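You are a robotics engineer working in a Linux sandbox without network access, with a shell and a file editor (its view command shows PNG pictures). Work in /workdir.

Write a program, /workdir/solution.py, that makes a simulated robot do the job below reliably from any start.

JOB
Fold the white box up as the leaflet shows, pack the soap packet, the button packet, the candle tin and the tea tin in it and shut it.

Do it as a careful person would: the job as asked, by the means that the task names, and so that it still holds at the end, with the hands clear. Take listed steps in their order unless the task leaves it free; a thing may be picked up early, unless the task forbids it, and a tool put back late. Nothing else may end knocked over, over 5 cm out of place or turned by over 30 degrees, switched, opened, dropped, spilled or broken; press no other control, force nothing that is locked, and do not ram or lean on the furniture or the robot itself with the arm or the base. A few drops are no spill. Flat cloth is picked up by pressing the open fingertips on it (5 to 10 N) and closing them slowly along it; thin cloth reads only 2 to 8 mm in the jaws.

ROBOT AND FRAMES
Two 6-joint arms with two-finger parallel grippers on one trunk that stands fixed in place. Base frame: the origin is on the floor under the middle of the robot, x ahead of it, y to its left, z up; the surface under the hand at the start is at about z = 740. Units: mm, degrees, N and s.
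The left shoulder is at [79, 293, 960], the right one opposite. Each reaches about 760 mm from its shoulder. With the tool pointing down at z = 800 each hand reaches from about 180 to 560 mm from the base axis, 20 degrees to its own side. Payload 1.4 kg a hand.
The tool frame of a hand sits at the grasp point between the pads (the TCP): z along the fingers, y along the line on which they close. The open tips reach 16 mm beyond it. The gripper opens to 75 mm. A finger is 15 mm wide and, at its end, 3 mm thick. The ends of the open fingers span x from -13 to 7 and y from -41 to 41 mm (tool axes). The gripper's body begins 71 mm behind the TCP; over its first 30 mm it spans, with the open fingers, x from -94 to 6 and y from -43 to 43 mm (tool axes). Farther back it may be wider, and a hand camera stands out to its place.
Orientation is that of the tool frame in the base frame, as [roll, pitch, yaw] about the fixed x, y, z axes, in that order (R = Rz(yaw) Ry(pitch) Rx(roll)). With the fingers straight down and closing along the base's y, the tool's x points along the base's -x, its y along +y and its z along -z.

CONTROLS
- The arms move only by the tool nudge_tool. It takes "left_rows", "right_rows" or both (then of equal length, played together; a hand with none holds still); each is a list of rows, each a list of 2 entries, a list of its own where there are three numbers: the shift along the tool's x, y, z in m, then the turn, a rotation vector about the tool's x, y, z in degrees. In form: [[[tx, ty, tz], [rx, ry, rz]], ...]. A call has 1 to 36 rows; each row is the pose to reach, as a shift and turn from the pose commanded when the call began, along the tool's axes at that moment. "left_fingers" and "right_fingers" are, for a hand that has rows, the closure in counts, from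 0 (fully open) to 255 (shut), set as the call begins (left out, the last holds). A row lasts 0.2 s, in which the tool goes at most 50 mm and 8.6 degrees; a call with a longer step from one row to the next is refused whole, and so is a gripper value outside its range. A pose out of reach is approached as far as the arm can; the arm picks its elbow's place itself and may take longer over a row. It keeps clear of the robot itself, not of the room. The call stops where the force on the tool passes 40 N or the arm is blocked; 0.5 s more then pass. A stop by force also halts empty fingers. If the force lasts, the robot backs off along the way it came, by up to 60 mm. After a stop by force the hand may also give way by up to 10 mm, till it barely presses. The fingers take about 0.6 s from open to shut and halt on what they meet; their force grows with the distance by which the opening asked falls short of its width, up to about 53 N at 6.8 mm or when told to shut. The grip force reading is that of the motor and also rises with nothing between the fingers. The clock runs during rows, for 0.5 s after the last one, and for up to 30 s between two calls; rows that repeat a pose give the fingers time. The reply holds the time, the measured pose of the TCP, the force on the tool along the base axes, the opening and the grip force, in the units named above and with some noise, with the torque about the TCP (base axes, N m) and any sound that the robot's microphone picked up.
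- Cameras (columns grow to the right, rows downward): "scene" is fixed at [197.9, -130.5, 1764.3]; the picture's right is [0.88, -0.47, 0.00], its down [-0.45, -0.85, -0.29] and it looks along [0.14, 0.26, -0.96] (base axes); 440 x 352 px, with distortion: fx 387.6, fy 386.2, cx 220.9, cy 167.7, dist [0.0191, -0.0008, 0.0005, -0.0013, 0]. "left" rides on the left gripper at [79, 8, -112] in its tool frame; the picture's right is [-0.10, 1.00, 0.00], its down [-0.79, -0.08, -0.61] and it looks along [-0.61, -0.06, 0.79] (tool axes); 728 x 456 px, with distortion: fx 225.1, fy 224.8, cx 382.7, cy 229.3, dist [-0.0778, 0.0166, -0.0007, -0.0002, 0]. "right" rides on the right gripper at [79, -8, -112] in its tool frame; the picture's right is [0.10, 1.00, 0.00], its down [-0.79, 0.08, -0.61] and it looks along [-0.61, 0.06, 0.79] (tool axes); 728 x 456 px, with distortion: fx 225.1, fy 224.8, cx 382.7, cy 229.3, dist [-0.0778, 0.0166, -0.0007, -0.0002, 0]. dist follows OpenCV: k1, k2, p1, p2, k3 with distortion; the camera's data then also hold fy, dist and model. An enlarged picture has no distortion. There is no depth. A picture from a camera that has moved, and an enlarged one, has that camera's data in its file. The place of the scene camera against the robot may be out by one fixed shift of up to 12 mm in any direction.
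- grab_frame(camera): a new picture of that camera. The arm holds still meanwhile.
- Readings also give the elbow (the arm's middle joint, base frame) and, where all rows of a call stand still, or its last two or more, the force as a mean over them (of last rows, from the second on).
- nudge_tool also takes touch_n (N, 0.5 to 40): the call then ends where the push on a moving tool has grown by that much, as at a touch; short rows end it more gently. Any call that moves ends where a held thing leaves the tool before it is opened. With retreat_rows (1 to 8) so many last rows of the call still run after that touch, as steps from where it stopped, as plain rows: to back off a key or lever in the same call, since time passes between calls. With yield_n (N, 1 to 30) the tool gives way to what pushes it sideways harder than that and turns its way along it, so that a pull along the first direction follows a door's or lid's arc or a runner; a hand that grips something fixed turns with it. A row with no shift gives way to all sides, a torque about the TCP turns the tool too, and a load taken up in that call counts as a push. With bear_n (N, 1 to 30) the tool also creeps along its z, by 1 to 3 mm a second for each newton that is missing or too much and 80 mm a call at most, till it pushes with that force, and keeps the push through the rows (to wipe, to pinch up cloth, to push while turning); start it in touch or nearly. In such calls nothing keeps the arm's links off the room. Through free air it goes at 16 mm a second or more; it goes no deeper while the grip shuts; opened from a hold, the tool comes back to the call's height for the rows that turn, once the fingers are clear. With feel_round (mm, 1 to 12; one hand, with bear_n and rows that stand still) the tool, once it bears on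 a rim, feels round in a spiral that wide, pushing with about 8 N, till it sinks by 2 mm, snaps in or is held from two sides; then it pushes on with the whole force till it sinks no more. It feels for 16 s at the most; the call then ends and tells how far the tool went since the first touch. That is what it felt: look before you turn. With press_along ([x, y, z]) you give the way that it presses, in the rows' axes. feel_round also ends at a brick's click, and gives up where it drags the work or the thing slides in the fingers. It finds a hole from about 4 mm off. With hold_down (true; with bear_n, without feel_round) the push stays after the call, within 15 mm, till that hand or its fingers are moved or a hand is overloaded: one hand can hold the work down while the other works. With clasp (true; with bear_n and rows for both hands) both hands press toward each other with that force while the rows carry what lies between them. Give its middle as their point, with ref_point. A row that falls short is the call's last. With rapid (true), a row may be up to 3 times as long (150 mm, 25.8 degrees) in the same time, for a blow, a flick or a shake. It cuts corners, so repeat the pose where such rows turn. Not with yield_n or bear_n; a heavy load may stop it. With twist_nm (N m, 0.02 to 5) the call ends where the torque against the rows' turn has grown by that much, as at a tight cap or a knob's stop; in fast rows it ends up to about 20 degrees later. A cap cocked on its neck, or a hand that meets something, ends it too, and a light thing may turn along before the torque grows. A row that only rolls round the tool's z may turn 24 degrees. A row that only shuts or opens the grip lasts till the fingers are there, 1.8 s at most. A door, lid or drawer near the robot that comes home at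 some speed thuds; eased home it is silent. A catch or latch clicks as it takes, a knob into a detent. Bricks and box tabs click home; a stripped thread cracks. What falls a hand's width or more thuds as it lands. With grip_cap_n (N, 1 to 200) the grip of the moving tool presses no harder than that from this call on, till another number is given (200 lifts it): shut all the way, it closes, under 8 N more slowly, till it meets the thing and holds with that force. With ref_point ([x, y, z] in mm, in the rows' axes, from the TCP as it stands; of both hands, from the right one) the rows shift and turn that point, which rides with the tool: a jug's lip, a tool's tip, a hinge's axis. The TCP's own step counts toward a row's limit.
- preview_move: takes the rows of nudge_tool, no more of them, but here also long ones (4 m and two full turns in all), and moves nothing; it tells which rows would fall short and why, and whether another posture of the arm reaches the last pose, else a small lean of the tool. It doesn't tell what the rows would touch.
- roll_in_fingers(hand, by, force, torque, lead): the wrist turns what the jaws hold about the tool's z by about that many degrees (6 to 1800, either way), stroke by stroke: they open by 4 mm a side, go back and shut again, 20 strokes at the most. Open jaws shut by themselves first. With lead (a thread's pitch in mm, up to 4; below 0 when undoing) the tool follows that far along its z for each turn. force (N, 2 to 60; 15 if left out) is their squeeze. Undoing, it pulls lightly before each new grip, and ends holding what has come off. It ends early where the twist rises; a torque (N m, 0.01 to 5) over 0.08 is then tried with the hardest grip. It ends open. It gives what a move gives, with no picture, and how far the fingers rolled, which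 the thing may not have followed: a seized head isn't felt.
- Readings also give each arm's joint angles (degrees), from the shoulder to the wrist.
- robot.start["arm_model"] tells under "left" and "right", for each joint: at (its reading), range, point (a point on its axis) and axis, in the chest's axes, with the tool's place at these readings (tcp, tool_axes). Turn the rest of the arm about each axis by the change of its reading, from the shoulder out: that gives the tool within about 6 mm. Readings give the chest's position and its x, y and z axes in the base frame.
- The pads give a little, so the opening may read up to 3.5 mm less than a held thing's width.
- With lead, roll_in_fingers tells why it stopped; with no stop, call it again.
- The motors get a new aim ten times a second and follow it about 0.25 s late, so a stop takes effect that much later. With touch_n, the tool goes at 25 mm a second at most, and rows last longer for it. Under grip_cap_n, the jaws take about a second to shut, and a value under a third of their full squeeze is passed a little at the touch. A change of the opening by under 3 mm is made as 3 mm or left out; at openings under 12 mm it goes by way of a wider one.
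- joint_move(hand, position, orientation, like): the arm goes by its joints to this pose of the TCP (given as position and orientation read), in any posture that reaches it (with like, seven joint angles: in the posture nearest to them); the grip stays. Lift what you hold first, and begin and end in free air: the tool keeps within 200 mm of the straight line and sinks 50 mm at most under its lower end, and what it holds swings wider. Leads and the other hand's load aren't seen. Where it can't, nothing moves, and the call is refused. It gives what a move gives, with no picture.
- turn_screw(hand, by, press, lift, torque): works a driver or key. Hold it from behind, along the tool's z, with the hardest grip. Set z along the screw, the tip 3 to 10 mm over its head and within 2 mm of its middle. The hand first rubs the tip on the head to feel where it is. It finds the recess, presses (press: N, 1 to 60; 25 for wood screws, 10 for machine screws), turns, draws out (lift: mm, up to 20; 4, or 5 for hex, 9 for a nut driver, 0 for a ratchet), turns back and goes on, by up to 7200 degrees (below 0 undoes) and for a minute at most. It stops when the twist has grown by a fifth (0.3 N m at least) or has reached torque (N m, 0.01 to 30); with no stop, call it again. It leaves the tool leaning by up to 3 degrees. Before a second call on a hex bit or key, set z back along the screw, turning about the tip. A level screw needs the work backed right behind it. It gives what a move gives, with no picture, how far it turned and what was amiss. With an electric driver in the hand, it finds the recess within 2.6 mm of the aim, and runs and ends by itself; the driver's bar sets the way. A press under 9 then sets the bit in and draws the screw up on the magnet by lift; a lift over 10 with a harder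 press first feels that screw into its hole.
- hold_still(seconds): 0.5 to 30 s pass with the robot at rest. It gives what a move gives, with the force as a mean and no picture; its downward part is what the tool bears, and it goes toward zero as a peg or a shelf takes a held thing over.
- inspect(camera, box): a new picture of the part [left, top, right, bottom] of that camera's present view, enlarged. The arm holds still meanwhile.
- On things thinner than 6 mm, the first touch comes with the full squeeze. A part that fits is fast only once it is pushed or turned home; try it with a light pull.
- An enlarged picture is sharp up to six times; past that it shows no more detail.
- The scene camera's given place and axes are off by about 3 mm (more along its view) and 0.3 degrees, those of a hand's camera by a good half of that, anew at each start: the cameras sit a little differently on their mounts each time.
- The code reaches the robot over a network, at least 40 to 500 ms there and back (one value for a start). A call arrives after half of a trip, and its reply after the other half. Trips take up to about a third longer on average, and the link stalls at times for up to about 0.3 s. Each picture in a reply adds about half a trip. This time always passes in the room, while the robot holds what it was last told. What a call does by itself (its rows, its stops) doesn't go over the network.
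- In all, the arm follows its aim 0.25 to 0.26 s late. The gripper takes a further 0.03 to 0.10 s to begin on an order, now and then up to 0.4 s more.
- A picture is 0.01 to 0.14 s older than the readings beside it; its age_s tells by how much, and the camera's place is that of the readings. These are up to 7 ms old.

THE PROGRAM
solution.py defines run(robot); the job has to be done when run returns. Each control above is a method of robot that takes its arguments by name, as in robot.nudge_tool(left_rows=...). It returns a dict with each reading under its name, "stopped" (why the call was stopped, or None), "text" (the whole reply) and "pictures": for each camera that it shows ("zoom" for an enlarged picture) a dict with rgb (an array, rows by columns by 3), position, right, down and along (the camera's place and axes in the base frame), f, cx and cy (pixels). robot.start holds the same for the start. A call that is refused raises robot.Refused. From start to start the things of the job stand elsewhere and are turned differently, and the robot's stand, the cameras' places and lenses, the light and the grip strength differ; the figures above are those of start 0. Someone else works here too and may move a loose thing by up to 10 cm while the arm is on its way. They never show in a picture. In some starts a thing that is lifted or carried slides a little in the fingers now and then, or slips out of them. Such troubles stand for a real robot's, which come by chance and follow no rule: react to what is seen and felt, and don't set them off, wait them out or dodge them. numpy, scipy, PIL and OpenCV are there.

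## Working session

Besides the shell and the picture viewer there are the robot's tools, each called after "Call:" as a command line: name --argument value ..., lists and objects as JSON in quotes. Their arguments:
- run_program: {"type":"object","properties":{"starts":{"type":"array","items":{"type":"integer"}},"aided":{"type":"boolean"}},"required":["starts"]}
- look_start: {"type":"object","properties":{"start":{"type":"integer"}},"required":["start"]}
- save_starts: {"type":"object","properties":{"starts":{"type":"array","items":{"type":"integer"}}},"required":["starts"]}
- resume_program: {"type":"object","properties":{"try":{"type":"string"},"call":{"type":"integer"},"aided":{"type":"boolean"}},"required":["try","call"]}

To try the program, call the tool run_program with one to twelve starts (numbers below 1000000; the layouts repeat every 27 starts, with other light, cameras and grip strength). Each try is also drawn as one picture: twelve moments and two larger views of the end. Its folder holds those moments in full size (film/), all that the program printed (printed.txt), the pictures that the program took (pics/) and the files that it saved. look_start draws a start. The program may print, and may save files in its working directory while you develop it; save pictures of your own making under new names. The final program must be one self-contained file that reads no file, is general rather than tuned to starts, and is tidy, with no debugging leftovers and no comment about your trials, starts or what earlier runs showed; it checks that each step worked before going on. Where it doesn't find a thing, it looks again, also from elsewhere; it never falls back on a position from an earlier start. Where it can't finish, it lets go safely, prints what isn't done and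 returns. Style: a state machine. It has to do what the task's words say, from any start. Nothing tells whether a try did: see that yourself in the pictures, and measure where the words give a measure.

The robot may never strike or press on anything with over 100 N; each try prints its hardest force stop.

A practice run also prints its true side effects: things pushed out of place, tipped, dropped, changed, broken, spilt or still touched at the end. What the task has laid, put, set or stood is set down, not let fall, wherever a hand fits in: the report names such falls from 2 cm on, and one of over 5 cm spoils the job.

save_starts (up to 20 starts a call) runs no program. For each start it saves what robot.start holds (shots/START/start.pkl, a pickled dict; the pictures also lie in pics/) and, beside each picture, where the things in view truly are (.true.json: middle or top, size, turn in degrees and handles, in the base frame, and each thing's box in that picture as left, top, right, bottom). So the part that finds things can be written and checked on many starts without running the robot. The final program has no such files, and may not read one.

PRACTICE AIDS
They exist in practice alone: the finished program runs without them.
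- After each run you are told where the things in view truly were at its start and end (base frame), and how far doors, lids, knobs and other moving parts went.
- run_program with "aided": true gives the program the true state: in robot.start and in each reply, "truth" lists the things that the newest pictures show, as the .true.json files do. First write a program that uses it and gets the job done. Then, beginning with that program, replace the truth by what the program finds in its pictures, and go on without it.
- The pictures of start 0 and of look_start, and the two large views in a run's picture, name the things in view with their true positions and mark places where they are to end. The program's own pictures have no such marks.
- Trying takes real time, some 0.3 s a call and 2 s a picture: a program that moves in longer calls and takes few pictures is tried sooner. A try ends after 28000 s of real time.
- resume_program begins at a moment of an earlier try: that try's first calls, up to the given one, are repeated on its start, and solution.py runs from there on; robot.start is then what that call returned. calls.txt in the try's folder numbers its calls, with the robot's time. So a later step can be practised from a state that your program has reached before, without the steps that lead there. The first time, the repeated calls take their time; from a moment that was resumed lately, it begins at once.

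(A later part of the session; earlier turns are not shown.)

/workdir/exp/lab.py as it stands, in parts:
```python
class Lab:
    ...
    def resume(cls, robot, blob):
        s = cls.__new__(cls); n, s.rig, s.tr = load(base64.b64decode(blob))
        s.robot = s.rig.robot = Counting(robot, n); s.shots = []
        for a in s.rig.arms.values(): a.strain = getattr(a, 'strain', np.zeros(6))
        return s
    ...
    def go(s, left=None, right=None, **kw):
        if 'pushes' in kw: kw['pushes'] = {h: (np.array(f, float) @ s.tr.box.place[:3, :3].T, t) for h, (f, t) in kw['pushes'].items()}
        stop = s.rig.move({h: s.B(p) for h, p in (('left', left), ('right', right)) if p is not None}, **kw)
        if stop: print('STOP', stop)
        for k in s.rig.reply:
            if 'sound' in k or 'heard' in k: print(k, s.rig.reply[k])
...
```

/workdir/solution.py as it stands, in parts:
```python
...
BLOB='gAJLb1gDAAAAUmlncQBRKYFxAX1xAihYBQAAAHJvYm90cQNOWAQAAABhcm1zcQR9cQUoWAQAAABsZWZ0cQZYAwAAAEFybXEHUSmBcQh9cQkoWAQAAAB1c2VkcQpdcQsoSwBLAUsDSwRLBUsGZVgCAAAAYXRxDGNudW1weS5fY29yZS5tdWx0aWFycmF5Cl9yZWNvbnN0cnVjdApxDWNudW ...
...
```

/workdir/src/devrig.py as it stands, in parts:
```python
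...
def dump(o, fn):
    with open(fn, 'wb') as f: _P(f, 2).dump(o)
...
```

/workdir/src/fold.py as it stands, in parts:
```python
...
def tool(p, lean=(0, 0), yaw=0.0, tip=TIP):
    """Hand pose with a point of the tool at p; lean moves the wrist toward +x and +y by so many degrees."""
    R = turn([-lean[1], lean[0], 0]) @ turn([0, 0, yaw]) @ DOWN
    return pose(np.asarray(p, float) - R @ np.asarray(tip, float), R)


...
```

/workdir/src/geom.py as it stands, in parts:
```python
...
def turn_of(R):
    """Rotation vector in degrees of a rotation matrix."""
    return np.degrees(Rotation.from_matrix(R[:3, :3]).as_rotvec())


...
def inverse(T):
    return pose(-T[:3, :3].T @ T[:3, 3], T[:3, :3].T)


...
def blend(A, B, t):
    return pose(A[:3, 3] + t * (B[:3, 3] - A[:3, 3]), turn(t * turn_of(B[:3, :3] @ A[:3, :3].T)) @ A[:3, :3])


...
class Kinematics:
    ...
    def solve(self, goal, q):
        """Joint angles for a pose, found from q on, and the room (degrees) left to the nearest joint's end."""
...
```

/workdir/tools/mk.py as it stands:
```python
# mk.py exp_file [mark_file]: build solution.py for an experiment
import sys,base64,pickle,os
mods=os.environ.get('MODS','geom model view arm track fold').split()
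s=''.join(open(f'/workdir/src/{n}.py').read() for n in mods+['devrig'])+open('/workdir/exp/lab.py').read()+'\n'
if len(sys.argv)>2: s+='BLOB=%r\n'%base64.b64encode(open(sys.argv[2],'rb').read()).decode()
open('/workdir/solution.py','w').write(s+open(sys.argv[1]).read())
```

```bash
cd /workdir; cat src/view.py src/track.py src/devrig.py tools/dev.py; cat runs/022_start20/printed.txt | cut -c1-260 | head -40; tail -n +105 runs/022_start20/calls.txt | cut -c1-200 | head -30; ls runs/022_start20 runs/022_start20/film
```

```text
# ---------------------------------------------------------------- pictures

class View:
    """A picture with the pose of its camera (x right, y down, z along the view)."""

    def __init__(self, picture):
        self.rgb = picture['rgb']
        axes = np.array([picture['right'], picture['down'], picture['along']]).T
        self.told = pose(picture['position'], Rotation.from_matrix(axes).as_matrix())
        self.place = self.told.copy()
        self.focal = np.array([picture['f'], picture.get('fy', picture['f'])])
        self.centre = np.array([picture['cx'], picture['cy']])
        self.dist = np.array(picture.get('dist', np.zeros(5)), float)
        self.grey = cv2.GaussianBlur(self.rgb.astype(np.float32).mean(2), (0, 0), 0.7)
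        self.hidden = np.zeros(self.grey.shape, np.uint8)

    @property
    def eye(self):
        return self.place[:3, 3]

    def project(self, points, place=None):
        """Pixels of points; NaN for those behind the camera or far outside its view."""
        c = apply(inverse(self.place if place is None else place), points)
        z = np.where(c[..., 2] > 5.0, c[..., 2], np.nan)
        x, y = c[..., 0] / z, c[..., 1] / z
        r2 = x * x + y * y
        r2 = np.where(r2 < 9.0, r2, np.nan)
        k1, k2, p1, p2, k3 = self.dist
        radial = 1 + r2 * (k1 + r2 * (k2 + r2 * k3))
        bent = np.stack([x * radial + 2 * p1 * x * y + p2 * (r2 + 2 * x * x),
                         y * radial + p1 * (r2 + 2 * y * y) + 2 * p2 * x * y], -1)
        return bent * self.focal + self.centre - 0.5

    def rays(self, pixels):
        K = np.array([[self.focal[0], 0, self.centre[0] - 0.5], [0, self.focal[1], self.centre[1] - 0.5], [0, 0, 1]])
        criteria = (cv2.TERM_CRITERIA_COUNT, 25, 0)
        flat = cv2.undistortPointsIter(np.asarray(pixels, float).reshape(-1, 1, 2), K, self.dist, None, None, criteria)[:, 0]
        return np.c_[flat, np.ones(len(flat))] @ self.place[:3, :3].T

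    def on_level(self, pixels, height):
        rays = self.rays(pixels)
        return self.eye + rays * ((height - self.eye[2]) / rays[:, 2:])

    def sample(self, image, pixels, outside=np.nan):
        pixels = np.nan_to_num(pixels, nan=-99.0).astype(np.float32)
        return cv2.remap(image, pixels[..., 0], pixels[..., 1], cv2.INTER_LINEAR, borderValue=(outside,) * 4)

    def hide(self, tool, parts, margin):
        """Leave out the pixels that a hand covers, with a margin in mm."""
        for part in parts:
            middle = part.mean(0)
            corners = apply(tool, part + margin * np.sign(part - middle))
            t = np.linspace(0, 1, 5)[:, None, None, None]
            pixels = self.project((corners[:, None] * t + corners[None] * (1 - t)).reshape(-1, 3))
            pixels = pixels[np.isfinite(pixels[:, 0])]
            if len(pixels) > 2:
                cv2.fillConvexPoly(self.hidden, cv2.convexHull(np.round(pixels).astype(np.int32)), 1)


def outline_points(box, view):
    """Edge samples that the camera should see: their index, their depth in the card, and whether card lies behind."""
    frames = np.array(list(box.frames()[name] for name in PANELS))[EDGE_INDEX]
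    R = frames[:, :3, :3]
    middle = np.einsum('nij,nj->ni', R, np.c_[EDGE_POINT, np.full(len(R), CARD / 2)]) + frames[:, :3, 3]
    out = np.einsum('nij,nj->ni', R[:, :, :2], EDGE_OUT)
    to_eye = view.eye - middle
    depth = CARD / 2 * (1 + np.sign(np.einsum('ni,ni->n', R[:, :, 2], to_eye)))
    points = middle + R[:, :, 2] * (depth - CARD / 2)[:, None]
    along = np.cross(R[:, :, 2], out)
    across = np.cross(along, to_eye)
    across *= (np.sign(np.einsum('ni,ni->n', across, out)) / np.linalg.norm(across, axis=1))[:, None]
    beyond = box.hits(view.eye, points + 1.6 * across)
    distance = np.linalg.norm(to_eye, axis=1)
    bent = np.array([abs(box.angles[c]) > 35 if c else True for c in EDGE_CREASE])
    seen = bent & ((beyond - 1) * distance > 5.0) & ((box.hits(view.eye, points - 0.8 * across) - 1) * distance > -9.0)
    index = np.flatnonzero(seen)
    return index, depth[index], points[index], along[index], across[index], np.isfinite(beyond[index])


def match_edges(box, view, reach, faint=False):
    """Look across each expected edge, up to reach pixels, for the step from card to what lies behind it."""
    index, depth, points, along, across, on_card = outline_points(box, view)
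    pixels = view.project(points)
    keep = np.isfinite(pixels[:, 0]) & (faint | ~on_card)
    index, depth, points, along, across, on_card, pixels = (
        a[keep] for a in (index, depth, points, along, across, on_card, pixels))
    if not len(index):
        return dict(index=index, depth=depth, pixel=pixels, normal=pixels, expected=index)
    tangent = view.project(points + along) - pixels
    normal = np.c_[tangent[:, 1], -tangent[:, 0]]
    normal /= np.linalg.norm(normal, axis=1)[:, None] + 1e-9
    normal *= np.sign(np.einsum('ni,ni->n', normal, view.project(points + across) - pixels))[:, None]
    steps = np.arange(-reach - 2, reach + 2.01, 0.5)
    lines = pixels[:, None] + steps[None, :, None] * normal[:, None]
    level = np.log(view.sample(view.grey, lines) + 4.0)
    level[view.sample(view.hidden, lines, 1) > 0] = np.nan
    drop = np.nan_to_num(level[:, :-4] - level[:, 4:])
    drop = np.where(on_card[:, None], np.abs(drop), drop)
    steps = steps[2:-2]
    peak = (drop[:, 1:-1] >= drop[:, :-2]) & (drop[:, 1:-1] > drop[:, 2:]) & (drop[:, :-2] != 0) & (drop[:, 2:] != 0)
    merit = np.minimum(drop[:, 1:-1], 0.25) * peak * (1 - 0.5 * (steps[1:-1] / (reach + 1)) ** 2)
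    best = merit.argmax(1) + 1
    rows = np.arange(len(best))
    a, b, c = drop[rows, best - 1], drop[rows, best], drop[rows, best + 1]
    offset = steps[best] + 0.25 * (a - c) / np.minimum(a - 2 * b + c, -1e-6)
    free = np.isfinite(level[:, len(steps) // 2 - 1:len(steps) // 2 + 6]).all(1)
    good = (merit[rows, best - 1] > np.where(on_card, 0.04, 0.07)) & free
    return dict(index=index[good], depth=depth[good], pixel=(pixels + offset[:, None] * normal)[good],
                normal=normal[good], expected=index[free])


def edge_errors(box, view, match):
    """For each matched edge sample: its place, how far (pixels) the model lies from it, and that error's gradient."""
    frames = box.frames()
    frames = np.array([frames[name] for name in PANELS])[EDGE_INDEX[match['index']]]
    points = np.einsum('nij,nj->ni', frames[:, :3, :3], np.c_[EDGE_POINT[match['index']], match['depth']]) + frames[:, :3, 3]
    pixels = view.project(points + np.r_[np.zeros((1, 3)), 0.1 * np.eye(3)][:, None])
    errors = np.nan_to_num(np.einsum('kni,ni->kn', pixels - match['pixel'], match['normal']))
    return points, errors[0], (errors[1:] - errors[0]).T / 0.1


# ---------------------------------------------------------------- following the box

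ANCESTORS = np.array([[False] * len(CREASES)] * len(PANELS))
for _row, _name in enumerate(PANELS):
    while _name != 'floor':
        ANCESTORS[_row, CREASES.index(_name)] = True
        _name = PANELS[_name][0]


class Tracker:
    """Fits the box, the arms' errors and the cameras' mounts to pictures, and keeps how sure each of them is.

    The state's parts: the box's shift and turn, its creases, each arm's joint offsets, each camera's mount, each arm's base.
    """
    PLACE, FOLDS = slice(0, 6), slice(6, 6 + len(CREASES))
    JOINTS = {'left': slice(20, 26), 'right': slice(26, 32)}
    MOUNT = {'left': slice(32, 38), 'right': slice(38, 44), 'scene': slice(44, 50)}
    BASE = {'left': slice(50, 56), 'right': slice(56, 62)}
    SIZE = 62
    PLAY = np.array([0.05, 0.05, 0.05, 0.1, 0.1, 0.1])    # degrees of backlash, anew in every picture

    def __init__(self, rig, box):
        self.rig, self.box = rig, box
        self.mounts = {camera: np.eye(4) for camera in self.MOUNT}
        hand_mount = [1.3, 1.3, 1.3, 0.15, 0.15, 0.15]
        joints, base = [1, 1, 1.5, 2.5, 2.5, 2.5], [8, 4, 3, 0.6, 0.8, 0.01]
        self.spread = np.diag(np.r_[15, 15, 1.0, 0.01, 0.01, 2, np.full(len(CREASES), 0.01), joints, joints,
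                                    hand_mount, hand_mount, 7, 7, 7, 0.3, 0.3, 0.3, base, base] ** 2)

    def doubt(self, shift=0.0, spin=0.0, folds=None):
        """The box may have slid or turned, and its creases may have moved, by about so much."""
        self.spread[[0, 1, 5], [0, 1, 5]] += np.array([shift, shift, spin]) ** 2
        for name, degrees in (folds or {}).items():
            k = self.FOLDS.start + CREASES.index(name)
            self.spread[k, k] += degrees ** 2

    def shot(self, camera, picture):
        """A view that knows its camera, with the hands masked out."""
        view = View(picture)
        view.camera = camera
        if camera != 'scene':
            arm = self.rig.arms[camera]
            view.q, view.on_hand = arm.q + arm.slack, inverse(arm.reading) @ view.told
        self.seat(view, np.zeros(6))
        for hand, arm in self.rig.arms.items():
            if hand == camera:
                view.hide(arm.place, gripper_parts(arm.gap), 2.5)
            else:
                view.hide(arm.place, gripper_parts(arm.gap) + bracket_parts(), 5.0)
                joints = arm.true_chain(arm.q)[1]
                for a, b in ((1, 2), (2, 3), (3, 4)):
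                    for p in np.linspace(joints[a], joints[b], 6):
                        view.hide(pose(p), [42.0 * CUBE], 0.0)
        return view

    def seat(self, view, play):
        """Give a view its camera's true pose."""
        if view.camera == 'scene':
            view.place = view.told @ self.mounts['scene']
        else:
            arm = self.rig.arms[view.camera]
            view.tool, view.joints, view.axes = arm.true_chain(view.q + play)
            view.place = view.tool @ view.on_hand @ self.mounts[view.camera]

    def step(self, d):
        angles = {name: self.box.angles[name] + change for name, change in zip(CREASES, d[self.FOLDS])}
        self.box = Box(moved(self.box.place, d[self.PLACE]), angles)
        for hand, arm in self.rig.arms.items():
            arm.offsets = arm.offsets + d[self.JOINTS[hand]]
            shift, spin = d[self.BASE[hand]].reshape(2, 3)
            arm.base = pose(shift) @ about(arm.points[0], spin) @ arm.base
        for camera, part in self.MOUNT.items():
            self.mounts[camera] = self.mounts[camera] @ moved(np.eye(4), d[part])

    def slopes(self, view, match):
        """The edges' errors, and how they change with the state and with the joints' play."""
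        points, errors, gradient = edge_errors(self.box, view, match)

        def turning(centres, axes):
            return np.radians(np.einsum('nki,ki->nk', np.cross(points[:, None] - centres, gradient[:, None]), axes))

        J, play = np.zeros((len(errors), self.SIZE)), np.zeros((len(errors), 6))
        J[:, self.PLACE] = np.c_[gradient, turning(self.box.place[None, :3, 3], np.eye(3))]
        frames = self.box.frames()
        centres = np.array([apply(frames[name], [*PANELS[name][1], CARD / 2]) for name in CREASES])
        axes = np.array([frames[name][:3, :3] @ PANELS[name][2] for name in CREASES])
        J[:, self.FOLDS] = turning(centres, axes) * ANCESTORS[EDGE_INDEX[match['index']]]
        J[:, self.MOUNT[view.camera]] = -np.c_[gradient @ view.place[:3, :3], turning(view.eye[None], view.place[:3, :3].T)]
        if view.camera != 'scene':
            J[:, self.JOINTS[view.camera]] = play = -turning(view.joints, view.axes)
            J[:, self.BASE[view.camera]] = -np.c_[gradient, turning(view.joints[:1], np.eye(3))]
        return errors, J, play

    def save(self):
        return self.box, self.spread.copy(), dict(self.mounts), [(arm.offsets, arm.base) for arm in self.rig.arms.values()]

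    def restore(self, saved):
        self.box, self.spread, self.mounts = saved[0], saved[1].copy(), dict(saved[2])
        for arm, errors in zip(self.rig.arms.values(), saved[3]):
            arm.offsets, arm.base = errors

    def fit(self, views, reaches=(8, 5, 3, 2), faint=False):
        """Bring the state to what the views show. Gives the share of the expected edges that were found in place."""
        size = self.SIZE + 6 * len(views)
        prior = np.diag(np.r_[np.zeros(self.SIZE), np.tile(self.PLAY ** -2, len(views))])
        prior[:self.SIZE, :self.SIZE] = np.linalg.inv(self.spread)
        total = np.zeros(size)
        plays = total[self.SIZE:].reshape(-1, 6)
        for view, play in zip(views, plays):
            self.seat(view, play)
        for reach in reaches:
            matches = [match_edges(self.box, view, reach, faint) for view in views]
            for _ in range(3):
                H, g, fitting = prior.copy(), prior @ total, []
                for k, (view, match) in enumerate(zip(views, matches)):
                    errors, J, play = self.slopes(view, match)
                    J = np.c_[J, np.zeros((len(J), 6 * k)), play, np.zeros((len(J), 6 * (len(views) - k - 1)))]
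                    weight = 1 / (1 + (errors / (0.3 * reach)) ** 2) ** 2 / (0.2 + 0.3 * reach) ** 2
                    H += J.T @ (J * weight[:, None])
                    g += J.T @ (weight * errors)
                    fitting.append(match['index'][np.abs(errors) < 1.2])
                d = -np.linalg.solve(H, g)
                total += d
                self.step(d)
                for view, play in zip(views, plays):
                    self.seat(view, play)
        self.spread = np.linalg.inv(H)[:self.SIZE, :self.SIZE]
        self.found = np.bincount(EDGE_INDEX[np.concatenate(fitting)], minlength=len(PANELS))
        self.expected = np.bincount(EDGE_INDEX[np.concatenate([m['expected'] for m in matches])], minlength=len(PANELS))
        return self.found.sum() / max(self.expected.sum(), 30)


# ---------------------------------------------------------------- development helpers
import pickle, base64
np.set_printoptions(precision=1, suppress=True, linewidth=200)
SHORT = {'wall top': 'rim', 'inner wall': 'inner', 'front wall': 'front', 'back wall': 'back', 'lid flap': 'flap',
         'left lid wing': 'left wing', 'right lid wing': 'right wing'}
def true_angles(truth):
    return {SHORT.get(t['name'][10:], t['name'][10:]): t['now'] for t in truth if 'now' in t and t['name'].startswith('white box')}
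def true_place(truth):
    b = [t for t in truth if t['name'] == 'white box']
    return b[0] if b else None
def abbr(n): return ''.join(w[0] for w in n.split()).upper() if ' ' in n else n
class Counting:
    def __init__(s, robot, n=0):
        s.robot, s.n, s.start, s.Refused, s.truth, s.last = robot, n, robot.start, robot.Refused, robot.start.get('truth'), None
    def __getattr__(s, name):
        def call(**kw):
            s.n += 1
            r = getattr(s.robot, name)(**kw)
            s.truth = r.get('truth'); s.last = r
            return r
        return call

import io
class _P(pickle.Pickler):
    def persistent_id(self, o):
        return o.__name__ if isinstance(o, type) and globals().get(o.__name__) is o and o.__module__ in ('<run_path>', '__main__', 'builtins') and o.__name__[0].isupper() else None
class _U(pickle.Unpickler):
    def persistent_load(self, name): return globals()[name]
def dump(o, fn):
    with open(fn, 'wb') as f: _P(f, 2).dump(o)
def load(data): return _U(io.BytesIO(data)).load()
import sys,pickle,glob,json,os
_src=''.join(open(f'/workdir/src/{n}.py').read() for n in os.environ.get('MODS','geom model view arm track fold devrig').split())
exec(compile(_src,'lib','exec'))
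np.set_printoptions(precision=1,suppress=True,linewidth=170)
def read_pose(r,h): return pose(r[h+'_position'],Rotation.from_euler('xyz',r[h+'_orientation'],degrees=True).as_matrix())
def bright(rgb):
    im=rgb[...,::-1].astype(np.float32); return np.ascontiguousarray(np.clip(255*(im/np.percentile(im,99.5))**0.9,0,255).astype(np.uint8))
def overlay(view,box,sc=1.0,hid=True):
    im=cv2.resize(bright(view.rgb),None,fx=sc,fy=sc,interpolation=cv2.INTER_CUBIC)
    if hid:
        cs,_=cv2.findContours(cv2.resize(view.hidden,None,fx=sc,fy=sc),cv2.RETR_LIST,cv2.CHAIN_APPROX_NONE); cv2.drawContours(im,cs,-1,(0,200,200),1)
    o=outline_points(box,view)
    for p,c in zip(view.project(o[2]),o[5]):
        if np.isfinite(p[0]): cv2.circle(im,tuple(np.round(((p+0.5)*sc-0.5)*16).astype(int).tolist()),16,(255,0,0) if c else (0,0,255),-1,cv2.LINE_AA,4)
    return im
def sheet(ims,cols,fn='/workdir/pics/m.png'):
    h=max(i.shape[0] for i in ims); w=max(i.shape[1] for i in ims)
    out=np.zeros((h*((len(ims)+cols-1)//cols),w*cols,3),np.uint8)
    for k,i in enumerate(ims): out[k//cols*h:k//cols*h+i.shape[0],k%cols*w:k%cols*w+i.shape[1]]=i
    cv2.imwrite(fn,out)
def true_box(truth):
    b=[t for t in truth if t['name']=='white box'][0]
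    return Box(pose([*b['centre'][:2],740],turn([0,0,b['yaw']+90])))
[114] look 0.92 [368.3 -52.7 739.7] -2.0 true ([367.0, -52.0, 742.0], -1.0) LBE=-3 LFE=-3 LS=80 RBE=-20 RFE=-18 RS=76
[119]   right front ear 30: (367,-53,-1) LBE=-3 LFE=-3 LS=80 RBE=-20 RFE=-18 RS=76 | r tip [-98.6 -78.2  73. ] lag [ 5.1  3.9 60.5] push [  68.   120.4 -175.3] 
[120]   right front ear 60: (367,-53,-1) LBE=-3 LFE=-3 LS=80 RBE=-20 RFE=-18 RS=76 | r tip [-87.9 -64.   74.2] lag [ 9.6  3.8 61.7] push [  61.   104.2 -152.1] 
[121]   right front ear 90: (367,-53,-1) LBE=-3 LFE=-3 LS=80 RBE=-20 RFE=-18 RS=76 | r tip [-78.  -53.   72.6] lag [ 9.6  0.8 60.1] push [  53.4   88.7 -131. ] 
[122]   right front ear 105: (367,-53,-1) LBE=-3 LFE=-3 LS=80 RBE=-20 RFE=-18 RS=76 | r tip [-72.  -48.1  70.8] lag [ 8.8 -1.  58.3] push [  48.4   79.2 -119.2] 
[123]   rest: (367,-53,-1) LBE=-3 LFE=-3 LS=80 RBE=-20 RFE=-18 RS=76
[125]   right front ear 90: (367,-53,-1) LBE=-3 LFE=-3 LS=80 RBE=-20 RFE=-18 RS=76 | r tip [-78.6 -55.9  96.9] lag [ 2.9  1.8 58.3] push [ 15.9  20.1 -59.2] 
[126]   right front ear 120: (367,-53,-1) LBE=-3 LFE=-3 LS=80 RBE=-20 RFE=-18 RS=76 | r tip [-51.6 -57.5  95.7] lag [ 5.  -1.3 57.1] push [ 15.3  16.8 -51.9] 
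[127]    gap 60: (367,-53,-1) LBE=-3 LFE=-3 LS=80 RBE=-20 RFE=-18 RS=76 | r tip [-43.1 -33.7  94.8] lag [ 1.  -2.6 56.1] push [ 12.2  15.5 -45. ] 
[128]    gap 45 is 45.2: (367,-53,-1) LBE=-3 LFE=-3 LS=80 RBE=-20 RFE=-18 RS=76 | r tip [-44.8 -37.3  94.9] lag [-0.7  1.4 56.2] push [ 12.5  15.6 -45.7] 
[129]    gap 28 is 30.4: (367,-53,-1) LBE=-3 LFE=-3 LS=80 RBE=-20 RFE=-18 RS=76 | r tip [-44.9 -47.2  94.3] lag [-0.9 -0.3 55.6] push [ 13.   15.8 -47.2] 
[130]    up: (367,-53,-1) LBE=-3 LFE=-3 LS=80 RBE=-20 RFE=-18 RS=76
[132]   right back ear 30: (367,-53,-1) LBE=-3 LFE=-3 LS=80 RBE=-20 RS=76 | r tip [102.9 -76.7  71.6] lag [-4.2  3.9 60.5] push [  5.9  13.7 -21.5] 
[133]   right back ear 60: (367,-53,-1) LBE=-3 LFE=-3 LS=80 RBE=-20 RS=76 | r tip [ 85.4 -62.6  65.1] lag [-10.6   1.9  54. ] push [  5.2  13.4 -21.2] 
[134]   right back ear 90: (367,-53,-1) LBE=-3 LFE=-3 LS=80 RBE=-20 RS=76 | r tip [ 66.6 -55.9  62.8] lag [-12.1  -2.3  51.7] push [  5.   14.5 -23. ] 
[135]   right back ear 105: (367,-53,-1) LBE=-3 LFE=-3 LS=80 RBE=-20 RS=76 | r tip [ 65.9 -52.8  62.7] lag [-11.8  -3.9  51.6] push [  5.1  14.5 -23.3] 
[136]   rest: (367,-53,-1) LBE=-3 LFE=-3 LS=80 RBE=-20 RS=76
[138]   right back ear 90: (367,-53,-1) LBE=-3 LFE=-3 LS=80 RBE=-20 RS=76 | r tip [ 69.1 -60.3  91.8] lag [-6.  -2.6 53.9] push [  4.3   6.8 -22.5] 
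[139]   right back ear 120: (367,-53,-1) LBE=-3 LFE=-3 LS=80 RBE=-20 RFE=-18 RS=76 | r tip [ 43.  -65.2  89.9] lag [-9. -6. 52.] push [  3.8   7.1 -24.8] 
[140]    gap 60: (367,-53,-1) LBE=-3 LFE=-3 LS=80 RBE=-20 RFE=-18 RS=76 | r tip [ 36.9 -34.   93.4] lag [-0.8 -2.9 55.6] push [  4.5   8.3 -25.1] 
[141]    gap 45 is 44.8: (367,-53,-1) LBE=-3 LFE=-3 LS=80 RBE=-20 RFE=-18 RS=76 | r tip [ 36.4 -37.9  93.7] lag [-1.3  0.7 55.9] push [  4.4   8.2 -25.2] 
[142]    gap 28 is 28.1: (367,-53,-1) LBE=-3 LFE=-3 LS=80 RBE=-20 RFE=-18 RS=76 | r tip [ 37.3 -45.8  94. ] lag [-0.4  1.1 56.2] push [  4.7   8.2 -25.8] 
[143]    up: (367,-53,-1) LBE=-3 LFE=-3 LS=80 RBE=-20 RFE=-18 RS=76
[148] look 0.94 [368.3 -54.1 739.7] -1.9 true ([367.0, -53.0, 742.0], -1.0) LBE=-3 LFE=-3 LS=80 RBE=-20 RFE=-18 RS=76
[153]   left front ear 30: (367,-53,-1) LBE=-3 LFE=-3 LS=80 RBE=-20 RFE=-18 RS=76 | l tip [-98.1  74.1  71.3] lag [ 5.3 -7.8 58.7] push [ 28.9 -55.  -74. ] 
[154]   left front ear 60: (367,-53,-1) LBE=-3 LFE=-3 LS=80 RBE=-20 RFE=-18 RS=76 | l tip [-88.5  62.3  71.7] lag [ 8.8 -5.4 59. ] push [ 27.3 -49.5 -66.9] 
[155]   left front ear 90: (367,-53,-1) LBE=-3 LFE=-3 LS=80 RBE=-20 RFE=-18 RS=76 | l tip [-77.8  51.6  69.7] lag [ 9.6 -2.1 57. ] push [ 24.6 -42.8 -59.2] 
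[156]   left front ear 105: (367,-53,-1) LBE=-3 LFE=-3 LS=80 RBE=-20 RFE=-18 RS=76 | l tip [-72.1  46.9  68.2] lag [ 8.5 -0.1 55.5] push [ 23.1 -39.7 -55.8] 
[157]   rest: (367,-53,-1) LBE=-3 LFE=-3 LS=80 RBE=-20 RFE=-18 RS=76
[159]   left front ear 90: (367,-53,-1) LBE=-3 LFE=-3 LS=80 RBE=-20 RFE=-18 RS=76 | l tip [-79.8  53.3  93.3] lag [ 1.4 -4.1 54.5] push [  9.2 -12.6 -33.2] 
[160]   left front ear 120: (367,-53,-1) LBE=-3 LFE=-3 LS=80 RBE=-20 RFE=-18 RS=76 | l tip [-52.7  55.9  91.7] lag [ 3.7 -0.  52.9] push [  9.  -11.  -29.8] 
[161]    gap 60: (367,-53,-1) LBE=-3 LFE=-3 LS=80 RBE=-20 RFE=-18 RS=76 | l tip [-43.   31.   91.3] lag [ 0.8  0.1 52.5] push [  7.3 -10.3 -26.1] 
[162]    gap 45 is 44.5: (367,-53,-1) LBE=-3 LFE=-3 LS=80 RBE=-20 RFE=-18 RS=76 | l tip [-45.8  37.1  88.1] lag [-2.  -1.3 49.3] push [  7.3 -10.  -25.6] 
[163]    gap 28 is 29.6: (367,-53,-1) LBE=-3 LFE=-3 LS=80 RBE=-20 RFE=-18 RS=76 | l tip [-46.2  45.7  88.9] lag [-2.3 -1.  50.1] push [  7.6 -10.3 -26.8] 
[164]    up: (367,-53,-1) LBE=-3 LFE=-3 LS=80 RBE=-20 RFE=-18 RS=76
[166]   left back ear 30: (367,-53,-1) LBE=-3 LS=80 RBE=-20 RFE=-18 RS=76 | l tip [101.4  73.8  66.7] lag [-6.  -6.7 55.5] push [  4.4 -10.3 -14.8] 
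[167]   left back ear 60: (367,-53,-1) LBE=-3 LS=80 RBE=-20 RFE=-18 RS=76 | l tip [85.5 60.4 58.7] lag [-10.8  -4.   47.5] push [  4.   -9.8 -14. ] 
[168]   left back ear 90: (367,-53,-1) LBE=-3 LS=80 RBE=-20 RFE=-18 RS=76 | l tip [66.2 54.6 57.3] lag [-12.8   1.   46.1] push [  3.8 -10.6 -15.3] 
[169]   left back ear 105: (367,-53,-1) LBE=-3 LS=80 RBE=-20 RFE=-18 RS=76 | l tip [65.4 52.4 56.9] lag [-12.6   3.6  45.7] push [  3.7 -10.6 -15.5] 
[170]   rest: (367,-53,-1) LBE=-3 LS=80 RBE=-20 RFE=-18 RS=76
105 163.6 s nudge_tool
106 165.0 s nudge_tool
107 166.9 s nudge_tool
108 167.2 s grab_frame
109 167.7 s grab_frame
110 169.6 s nudge_tool
111 171.0 s nudge_tool
112 172.5 s nudge_tool
113 172.8 s grab_frame
114 173.4 s grab_frame
115 176.5 s nudge_tool
116 178.0 s nudge_tool
117 179.7 s nudge_tool
118 181.9 s nudge_tool
119 185.2 s nudge_tool
120 186.8 s nudge_tool
121 188.5 s nudge_tool
122 189.9 s nudge_tool
123 192.0 s nudge_tool
124 194.4 s nudge_tool
125 197.1 s nudge_tool
126 199.0 s nudge_tool
127 201.0 s nudge_tool
128 202.7 s nudge_tool
129 204.3 s nudge_tool
130 206.4 s nudge_tool
131 209.4 s nudge_tool
132 212.9 s nudge_tool
133 214.8 s nudge_tool
134 216.6 s nudge_tool
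runs/022_start20:
calls.txt
film
film.png
look_114.pkl
look_148.pkl
look_182.pkl
mark_ears.pkl
pics
printed.txt
solution.py

runs/022_start20/film:
00_170s.png
01_180s.png
02_190s.png
03_201s.png
04_213s.png
05_225s.png
06_238s.png
07_251s.png
08_265s.png
09_279s.png
10_295s.png
11_306s.png
```

```bash
cd /workdir; head -12 runs/021_start20/printed.txt | cut -c1-220; tail -n 22 runs/021_start20/solution.py | cut -c1-200; sed -n 105,120p runs/021_start20/calls.txt; tail -n 3 runs/020_start20/calls.txt; tail -n 5 runs/020_start20/printed.txt | cut -c1-200
```

```text
[114] look 0.92 [368.3 -52.7 739.7] -2.0 true ([367.0, -52.0, 742.0], -1.0) LBE=-3 LFE=-3 LS=80 RBE=-20 RFE=-18 RS=76
[119]   right front ear 30: (367,-58,-1) LBE=-3 LFE=-3 LS=80 RBE=-20 RFE=10 RS=102 | r tip [-103.3  -96.    41.1] lag [ 6.  -5.8  2.8] push [ 0.4  3.3 -5. ] 
[120]   right front ear 60: (367,-58,-1,z743 t1) back=1 front=-4 inner=2 LBE=-3 LFE=-3 LS=80 RBE=-20 RFE=10 RS=115 rim=1 | r tip [-102.2  -88.9   38.6] lag [ -0.2 -16.5   0.2] push [ 0.9  4.9 -6. ] 
[121]   right front ear 90: (367,-58,-1,z744 t2) back=2 front=-7 inner=3 LBE=-3 LFE=-3 LS=80 RBE=-20 RFE=11 RS=128 rim=2 | r tip [-100.8  -83.5   37.2] lag [-17.5 -24.9  -1.2] push [ 3.   5.3 -8.3] 
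[122]   right front ear 120: (367,-58,-1,z744 t2) back=2 front=-7 inner=3 LBE=-3 LFE=-3 LS=80 RBE=-20 RFE=11 RS=128 rim=2 | r tip [-95.9 -87.2  35.6] lag [-36.7 -30.7  -2.8] push [ 5.1  4.8 -9. ] 
[123]    gap 60: (367,-58,-1,z743 t2) back=2 front=-6 inner=3 LBE=-3 LFE=-3 LS=80 RBE=-20 RFE=10 RS=126 rim=2 | r tip [-92.3 -80.9  32.9] lag [-46.4 -49.8  -5.4] push [ 4.4  7.  -8.4] 
[124]    gap 45 is 46.4: (367,-57,-1,z743 t1) back=1 front=-5 inner=2 LBE=-3 LFE=-3 LS=80 RBE=-20 RFE=9 RS=122 rim=2 | r tip [-89.7 -77.   32.2] lag [-43.8 -38.3  -6.1] push [ 4.7  5.8 -7. ] 
[125]    gap 28 is 28.1: (368,-57,-1) front=-2 inner=1 LBE=-3 LFE=-3 LS=80 RBE=-20 RFE=8 RS=110 rim=1 | r tip [-79.3 -75.8  29.8] lag [-33.4 -28.9  -8.6] push [ 3.3  3.9 -2.4] 
[126]    up: (369,-57,-1) inner=1 LBE=-3 LFE=-3 LS=80 RBE=-20 RFE=2 RS=86
[128]   right back ear 30: (369,-57,-1) LBE=-3 LFE=-3 LS=80 RBE=16 RS=97 | r tip [103.8 -94.3  39.9] lag [-2.6 -5.4  1.5] push [-0.   1.6 -1.4] 
[129]   right back ear 60: (369,-57,-1,z742 t1) back=-2 LBE=-3 LFE=-3 LS=80 lid=2 RBE=16 RS=104 | r tip [102.7 -87.9  40.2] lag [  6.2 -17.4   1.8] push [-1.3  3.7 -1.8] 
[130]   right back ear 90: (369,-57,-1,z743 t1) back=-4 front=1 LBE=-3 LFE=-3 LS=80 lid=3 RBE=17 RS=108 | r tip [100.8 -84.8  40.6] lag [ 24.8 -26.3   2.2] push [-4.   5.  -0.6] 
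    t0 = L.tr.box.angles[name] - 18; c = Crease(upright, name)
    L.go(**{hand: [pose(45 * Z) @ P(L.tr.box, t0), P(L.tr.box, t0)]}, gaps={hand: G}, speed=100)
    for ths in ([0, 15, 30], [45, 60], [75, 90], [105, 120]):
        L.go(**{hand: [P(upright, t) for t in ths]}, speed=40, pushes={hand: ([1.2 * c.onward(t) for t in ths], tip)}, dwell=1); L.say(f'  {name} {ths[-1]}', [hand])
    d = 36; g = 2.8 + 1.4 / np.cos(np.radians(180 - goal)) - 1.4 + d * np.tan(np.radians(180 - goal))
    pts = finger(R, f, 0, depth); far = (pts @ -c.out).max()
    def Q(G): return pose([c.point[0] - c.out[0] * (d - far), s * (98.5 - G / 2), 46 - depth - pts[:, 2].min()], R)
    L.go(**{hand: Q(60)}, gaps={hand: 60}, speed=30, dwell=1); L.say('   gap 60', [hand])
    for G2 in (45, g): L.go(**{hand: Q(G2)}, gaps={hand: G2}, grip_cap_n=20, speed=30, dwell=2); L.say(f'   gap {G2:.0f} is {L.rig.arms[hand].gap}', [hand])
    L.go(**{hand: [pose(45 * Z) @ Q(g)]}, gaps={hand: g + 10}, speed=60, dwell=2); L.say('   up', [])

BLOB='gAJLb1gDAAAAUmlncQBRKYFxAX1xAihYBQAAAHJvYm90cQNOWAQAAABhcm1zcQR9cQUoWAQAAABsZWZ0cQZYAwAAAEFybXEHUSmBcQh9cQkoWAQAAAB1c2VkcQpdcQsoSwBLAUsDSwRLBUsGZVgCAAAAYXRxDGNudW1weS5fY29yZS5tdWx0aWFycmF5Cl9yZW
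def run(robot):
    L=Lab.resume(robot,BLOB)
    for hand,other in (('right','left'),('left','right')):
        s=SIDE[hand]
        L.go(left=tool((0,110,90),(0,12)),right=tool((0,-110,90),(0,-12))); look(L)
        hold(L,other,0,-s*25,(0,-s*18),force=10)
        ear(L,hand,'front'); ear(L,hand,'back')
        unhold(L,other,80)
    L.go(left=tool((0,110,90),(0,12)),right=tool((0,-110,90),(0,-12))); look(L)
    L.mark('ears')
105 163.6 s nudge_tool
106 165.0 s nudge_tool
107 166.9 s nudge_tool
108 167.2 s grab_frame
109 167.7 s grab_frame
110 169.6 s nudge_tool
111 171.0 s nudge_tool
112 172.5 s nudge_tool
113 172.8 s grab_frame
114 173.4 s grab_frame
115 176.0 s nudge_tool
116 177.2 s nudge_tool
117 178.7 s nudge_tool
118 181.5 s nudge_tool
119 184.6 s nudge_tool
120 186.4 s nudge_tool
109 167.7 s grab_frame
110 169.6 s nudge_tool
111 171.0 s nudge_tool
[97]    155 reads 145 r 35 ax 0.6 tr 10.7: box [367.0, -52.0, 741.0] -91.0 t0 LBE=-8 LFE=-8 LS=138 RBE=-20 RFE=-18 RS=76
[98]    155 reads 149 r 35 ax 0.2 tr 13.3: box [367.0, -52.0, 741.0] -91.0 t0 LBE=-16 LFE=-16 LS=142 RBE=-20 RFE=-18 RS=76
[106] left side rests: box [367.0, -52.0, 741.0] -91.0 t0 LBE=-3 LFE=-3 LS=80 RBE=-20 RFE=-18 RS=76
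[111] end: box [367.0, -52.0, 742.0] -91.0 t0 LBE=-3 LFE=-3 LS=80 RBE=-20 RFE=-18 RS=76
mark sides call 111
```

View /workdir/runs/022_start20/film.png

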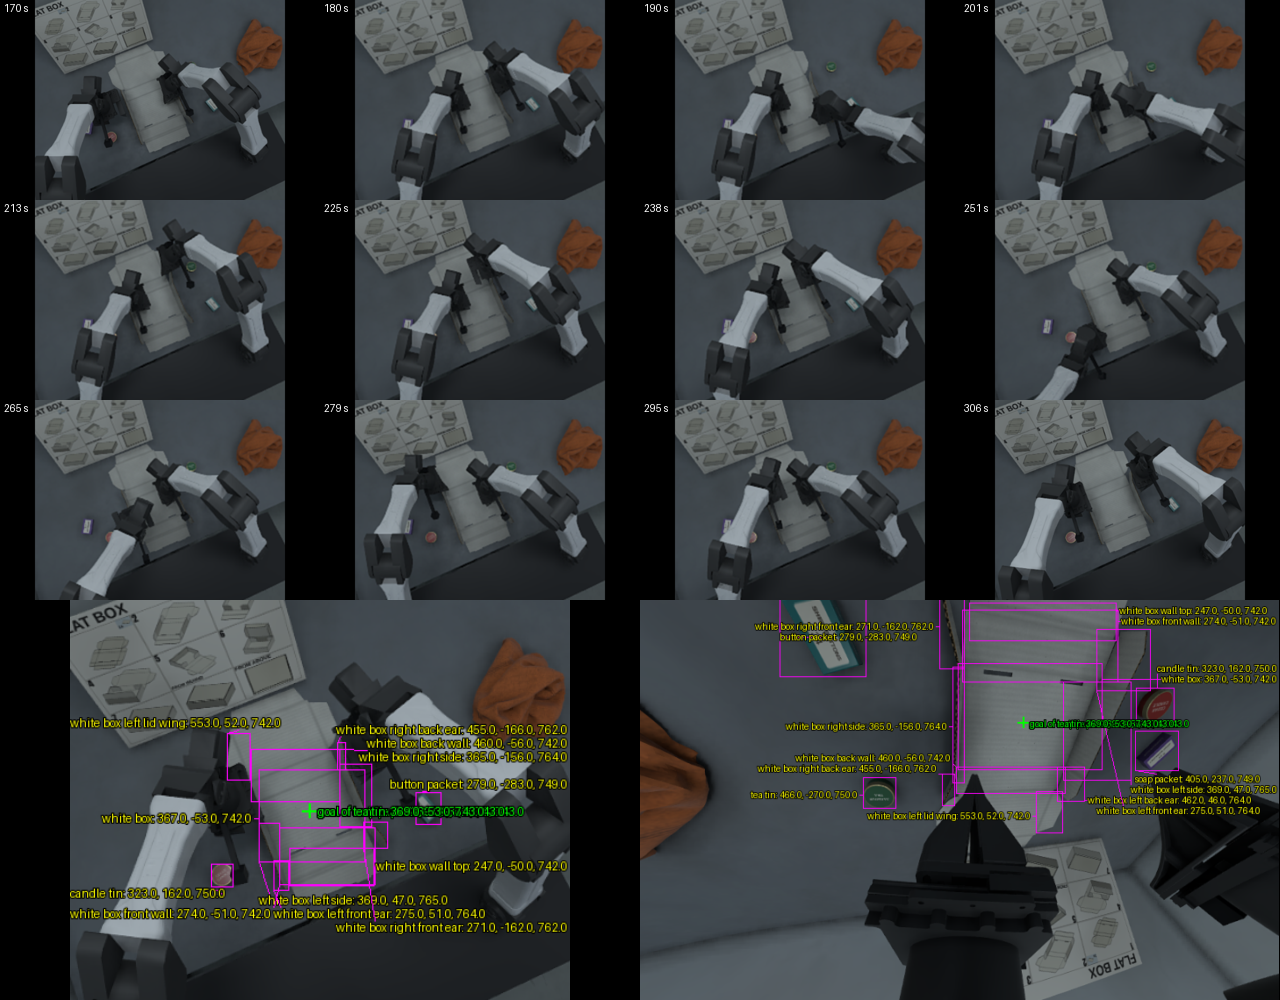

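```bash
cd /workdir; cat > exp/e12.py <<'EOF'
def run(robot):
    L=Lab.resume(robot,BLOB)
    L.go(left=tool((0,160,120),(0,12)),right=tool((0,-110,90),(0,-12)))
    print(L.rig.reply['text']); print(L.rig.reply.keys())
    a=L.rig.arms['right']
    def pv(Ts,show=False):
        steps=[inverse(a.told)@T for T in Ts]
        r=robot.preview_move(right_rows=[[(T[:3,3]/1000).tolist(),turn_of(T).tolist()] for T in steps])
        if show: print(r.keys())
        return r['text']
    for k,(x,y,lean,yaw) in enumerate([(262,-170,(-25,-28),0),(262,-170,(0,0),0),(220,-170,(0,0),0),(180,-170,(0,0),0),(220,-60,(0,0),0),(180,-60,(0,0),0),(220,-60,(0,0),90),(180,-60,(0,0),90),(262,-60,(-25,0),90),(262,-60,(-45,0),90),(262,-60,(-45,0),0)]):
        print((x,y,lean,yaw), pv([tool((x,y,z),lean,yaw) for z in (900,860,840,820,800,780,760,745)],k==0)[:420])
EOF
python3 tools/mk.py exp/e12.py runs/020_start20/mark_sides.pkl
```

```text
(no output)
```

Call:
resume_program --try "020_start20" --call 111 --aided true

```text
start 20: the program ran to its end; ended at 176 s after 12 calls; force stops 0; side effects: none; picture: runs/023_start20/film.png
truly, at the start (base frame, mm): white box middle [367.0, -48.0, 741.0], turned -92.0 degrees; soap packet middle [405.0, 237.0, 749.0], turned 151.0 degrees; white box inside top [369.0, -48.0, 743.0], turned -92.0 degrees; button packet middle [279.0, -283.0, 749.0], turned 14.0 degrees; candle tin middle [323.0, 162.0, 750.0], turned -76.0 degrees; tea tin middle [466.0, -270.0, 750.0], turned -94.0 degrees; white box left front ear middle [277.0, 75.0, 741.0], turned to -0.0 degrees (shut 90.0, open 0.0); white box right side middle [363.0, -168.0, 741.0], turned to 0.0 degrees (shut 90.0, open 0.0); white box left side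 middle [372.0, 72.0, 741.0], turned to 0.0 degrees (shut 90.0, open 0.0); white box right front ear middle [268.0, -165.0, 741.0], turned to -0.0 degrees (shut 90.0, open 0.0); white box right back ear middle [455.0, -171.0, 741.0], turned to 0.0 degrees (shut 90.0, open 0.0); white box front wall middle [275.0, -45.0, 741.0], turned to -0.0 degrees (shut 90.0, open 0.0); white box left back ear middle [464.0, 68.0, 741.0], turned to 0.0 degrees (shut 90.0, open 0.0); white box wall top middle [248.0, -44.0, 741.0], turned to -0.0 degrees (shut 90.0, open 0.0); white box inner wall middle [221.0, -43.0, 741.0], turned to -0.0 degrees (shut 90.0, open 0.0); white box back wall middle [460.0, -52.0, 741.0], turned to -0.0 degrees (shut 90.0, open 0.0)
truly, at the end (base frame, mm): white box middle [367.0, -52.0, 742.0], turned -91.0 degrees; soap packet middle [405.0, 237.0, 749.0], turned 151.0 degrees; white box inside top [369.0, -52.0, 743.0], turned -91.0 degrees; button packet middle [279.0, -283.0, 749.0], turned 14.0 degrees; candle tin middle [323.0, 162.0, 750.0], turned -76.0 degrees; tea tin middle [466.0, -270.0, 750.0], turned -94.0 degrees; white box right side middle [365.0, -154.0, 764.0], turned to 76.0 degrees (shut 90.0, open 0.0); white box right front ear middle [271.0, -160.0, 762.0], turned to -18.4 degrees (shut 90.0, open 0.0); white box right back ear middle [455.0, -165.0, 762.0], turned to -19.6 degrees (shut 90.0, open 0.0); white box left side middle [370.0, 49.0, 765.0], turned to 80.1 degrees (shut 90.0, open 0.0); white box left back ear middle [462.0, 48.0, 764.0], turned to -3.1 degrees (shut 90.0, open 0.0); white box left front ear middle [275.0, 53.0, 764.0], turned to -3.2 degrees (shut 90.0, open 0.0); white box front wall middle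 [274.0, -49.0, 742.0], turned to 0.1 degrees (shut 90.0, open 0.0); white box back wall middle [460.0, -54.0, 742.0], turned to 0.0 degrees (shut 90.0, open 0.0); white box wall top middle [248.0, -49.0, 742.0], turned to -0.0 degrees (shut 90.0, open 0.0); white box inner wall middle [221.0, -48.0, 742.0], turned to 0.0 degrees (shut 90.0, open 0.0)
truly, parts that move: white box left front ear turns from 90 (shut) to 0 (open) degrees: -0 at the start, -3.2 to -0 on the way, -3.2 at the end; white box right side turns from 90 (shut) to 0 (open) degrees: 0 at the start, 0 to 76 on the way, 76 at the end; white box left side turns from 90 (shut) to 0 (open) degrees: 0 at the start, 0 to 80.1 on the way, 80.1 at the end; white box right front ear turns from 90 (shut) to 0 (open) degrees: -0 at the start, -18.4 to -0 on the way, -18.4 at the end; white box right back ear turns from 90 (shut) to 0 (open) degrees: 0 at the start, -19.6 to 0 on the way, -19.6 at the end; white box front wall turns from 90 (shut) to 0 (open) degrees: -0 at the start, -0 to 0.1 on the way, 0.1 at the end; white box left back ear turns from 90 (shut) to 0 (open) degrees: 0 at the start, -3.1 to 0 on the way, -3.1 at the end; white box wall top turns from 90 (shut) to 0 (open) degrees: -0 at the start, -0 to -0 on the way, -0 at the end
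.4, 843.7]
right_orientation: [166.6, 1.5, 179.6]
right_wrist_force: [-2.1, -1.0, 0.3]
right_torque: [0.09, -0.02, 0.01]
right_finger_gap: 0.0
right_finger_force: 0.0
right_joint angles: [17.5, 24.4, 0.0, 107.8, 42.1, 77.8, 18.4]
right_elbow: [183.0, -260.8, 1199.9]
left joints allow a turn about the tool's z of: [140.0, -90.0]
right joints allow a turn about the tool's z of: [100.0, -140.0]
chest position: [-0.1, 0.1, 959.9]
chest axes: [[1.0, 0.0, 0.0], [0.0, 1.0, 0.0], [0.0, 0.0, 1.0]]
dict_keys(['stopped', 'text', 'time_s', 'left_position', 'left_orientation', 'left_wrist_force', 'left_torque', 'left_finger_gap', 'left_finger_force', 'left_joint angles', 'left_elbow', 'right_position', 'right_orientation', 'right_wrist_force', 'right_torque', 'right_finger_gap', 'right_finger_force', 'right_joint angles', 'right_elbow', "left joints allow a turn about the tool's z of", "right joints allow a turn about the tool's z of", 'chest position', 'chest axes', 'truth', 'pictures'])
dict_keys(['stopped', 'text', 'right hand would fall short', 'truth', 'pictures'])
(262, -170, (-25, -28), 0) right hand would fall short: row 5, 6, 7, 8 (row 5: the arm would meet the robot's body; short by 6.0 mm and 0.0 degrees; no clear posture reaches the last pose from here; it does with the tool turned by [-3.0, 27.0, 14.0] degrees about the base axes)
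(262, -170, (0, 0), 0) every row is in reach
(220, -170, (0, 0), 0) every row is in reach
(180, -170, (0, 0), 0) every row is in reach
(220, -60, (0, 0), 0) every row is in reach
(180, -60, (0, 0), 0) every row is in reach
(220, -60, (0, 0), 90) every row is in reach
(180, -60, (0, 0), 90) right hand would fall short: row 5, 6, 7, 8 (row 5: the arm would meet the robot's body; short by 8.0 mm and 0.0 degrees; no clear posture reaches the last pose from here; it does with the tool turned by [0.0, 30.0, 0.0] degrees about the base axes)
(262, -60, (-25, 0), 90) every row is in reach
(262, -60, (-45, 0), 90) right hand would fall short: row 5, 6, 7, 8 (row 5: the arm would meet the robot's body; short by 19.0 mm and 0.0 degrees; no clear posture reaches the last pose from here; it does with the tool turned by [-15.0, 21.0, -15.0] degrees about the base axes)
(262, -60, (-45, 0), 0) right hand would fall short: row 4, 5, 6, 7, 8 (row 4: the arm would meet the robot's body; short by 16.0 mm and 0.0 degrees; no clear posture reaches the last pose from here; it does with the tool turned by [11.0, 0.0, 11.0] degrees about the base axes)
```

```bash
cd /workdir; cat > exp/e12.py <<'EOF'
def run(robot):
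    L=Lab.resume(robot,BLOB)
    L.go(left=tool((0,260,160),(0,12)),right=tool((0,-110,160),(0,-12)))
    a=L.rig.arms['right']; rng=np.random.default_rng(0); out=[]
    while len(out)<170:
        x,y,lean,yaw=rng.uniform(150,300),rng.uniform(-420,40),(rng.uniform(-60,15),rng.uniform(-45,25)),rng.uniform(-80,150)
        Ts=[tool((x+d,y,z),lean,yaw) for d,z in [(120,900),(120,745)]+[(120-10*k,745) for k in range(1,16)]]
        q=a.q; ok=True
        for T in [blend(a.told,Ts[0],t) for t in (0.3,0.6)]+Ts:
            q,room=a.solve(T,q); ok&=room>2
        if not ok: continue
        steps=[inverse(a.told)@T for T in Ts]
        try: r=robot.preview_move(right_rows=[[(T[:3,3]/1000).tolist(),turn_of(T).tolist()] for T in steps])
        except robot.Refused as e: print(e); continue
        out.append((Ts,r['text']))
    pickle.dump((out,a.q),open('probe.pkl','wb'))
EOF
python3 tools/mk.py exp/e12.py runs/020_start20/mark_sides.pkl; grep -n "stopped\|short" runs/023_start20/printed.txt | head -3; head -5 runs/023_start20/printed.txt
```

```text
22:dict_keys(['stopped', 'text', 'time_s', 'left_position', 'left_orientation', 'left_wrist_force', 'left_torque', 'left_finger_gap', 'left_finger_force', 'left_joint angles', 'left_elbow', 'right_position', 'right_orientation', 'right_wrist_force', 'right_torque', 'right_finger_gap', 'right_finger_force', 'right_joint angles', 'right_elbow', "left joints allow a turn about the tool's z of", "right joints allow a turn about the tool's z of", 'chest position', 'chest axes', 'truth', 'pictures'])
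23:dict_keys(['stopped', 'text', 'right hand would fall short', 'truth', 'pictures'])
24:(262, -170, (-25, -28), 0) right hand would fall short: row 5, 6, 7, 8 (row 5: the arm would meet the robot's body; short by 6.0 mm and 0.0 degrees; no clear posture reaches the last pose from here; it does with the tool turned by [-3.0, 27.0, 14.0] degrees about the base axes)
time_s: 172.5
left_position: [374.6, 119.1, 873.6]
left_orientation: [-168.5, -4.0, 179.9]
left_wrist_force: [-2.2, 0.4, -1.7]
left_torque: [-0.04, -0.02, 0.04]
```

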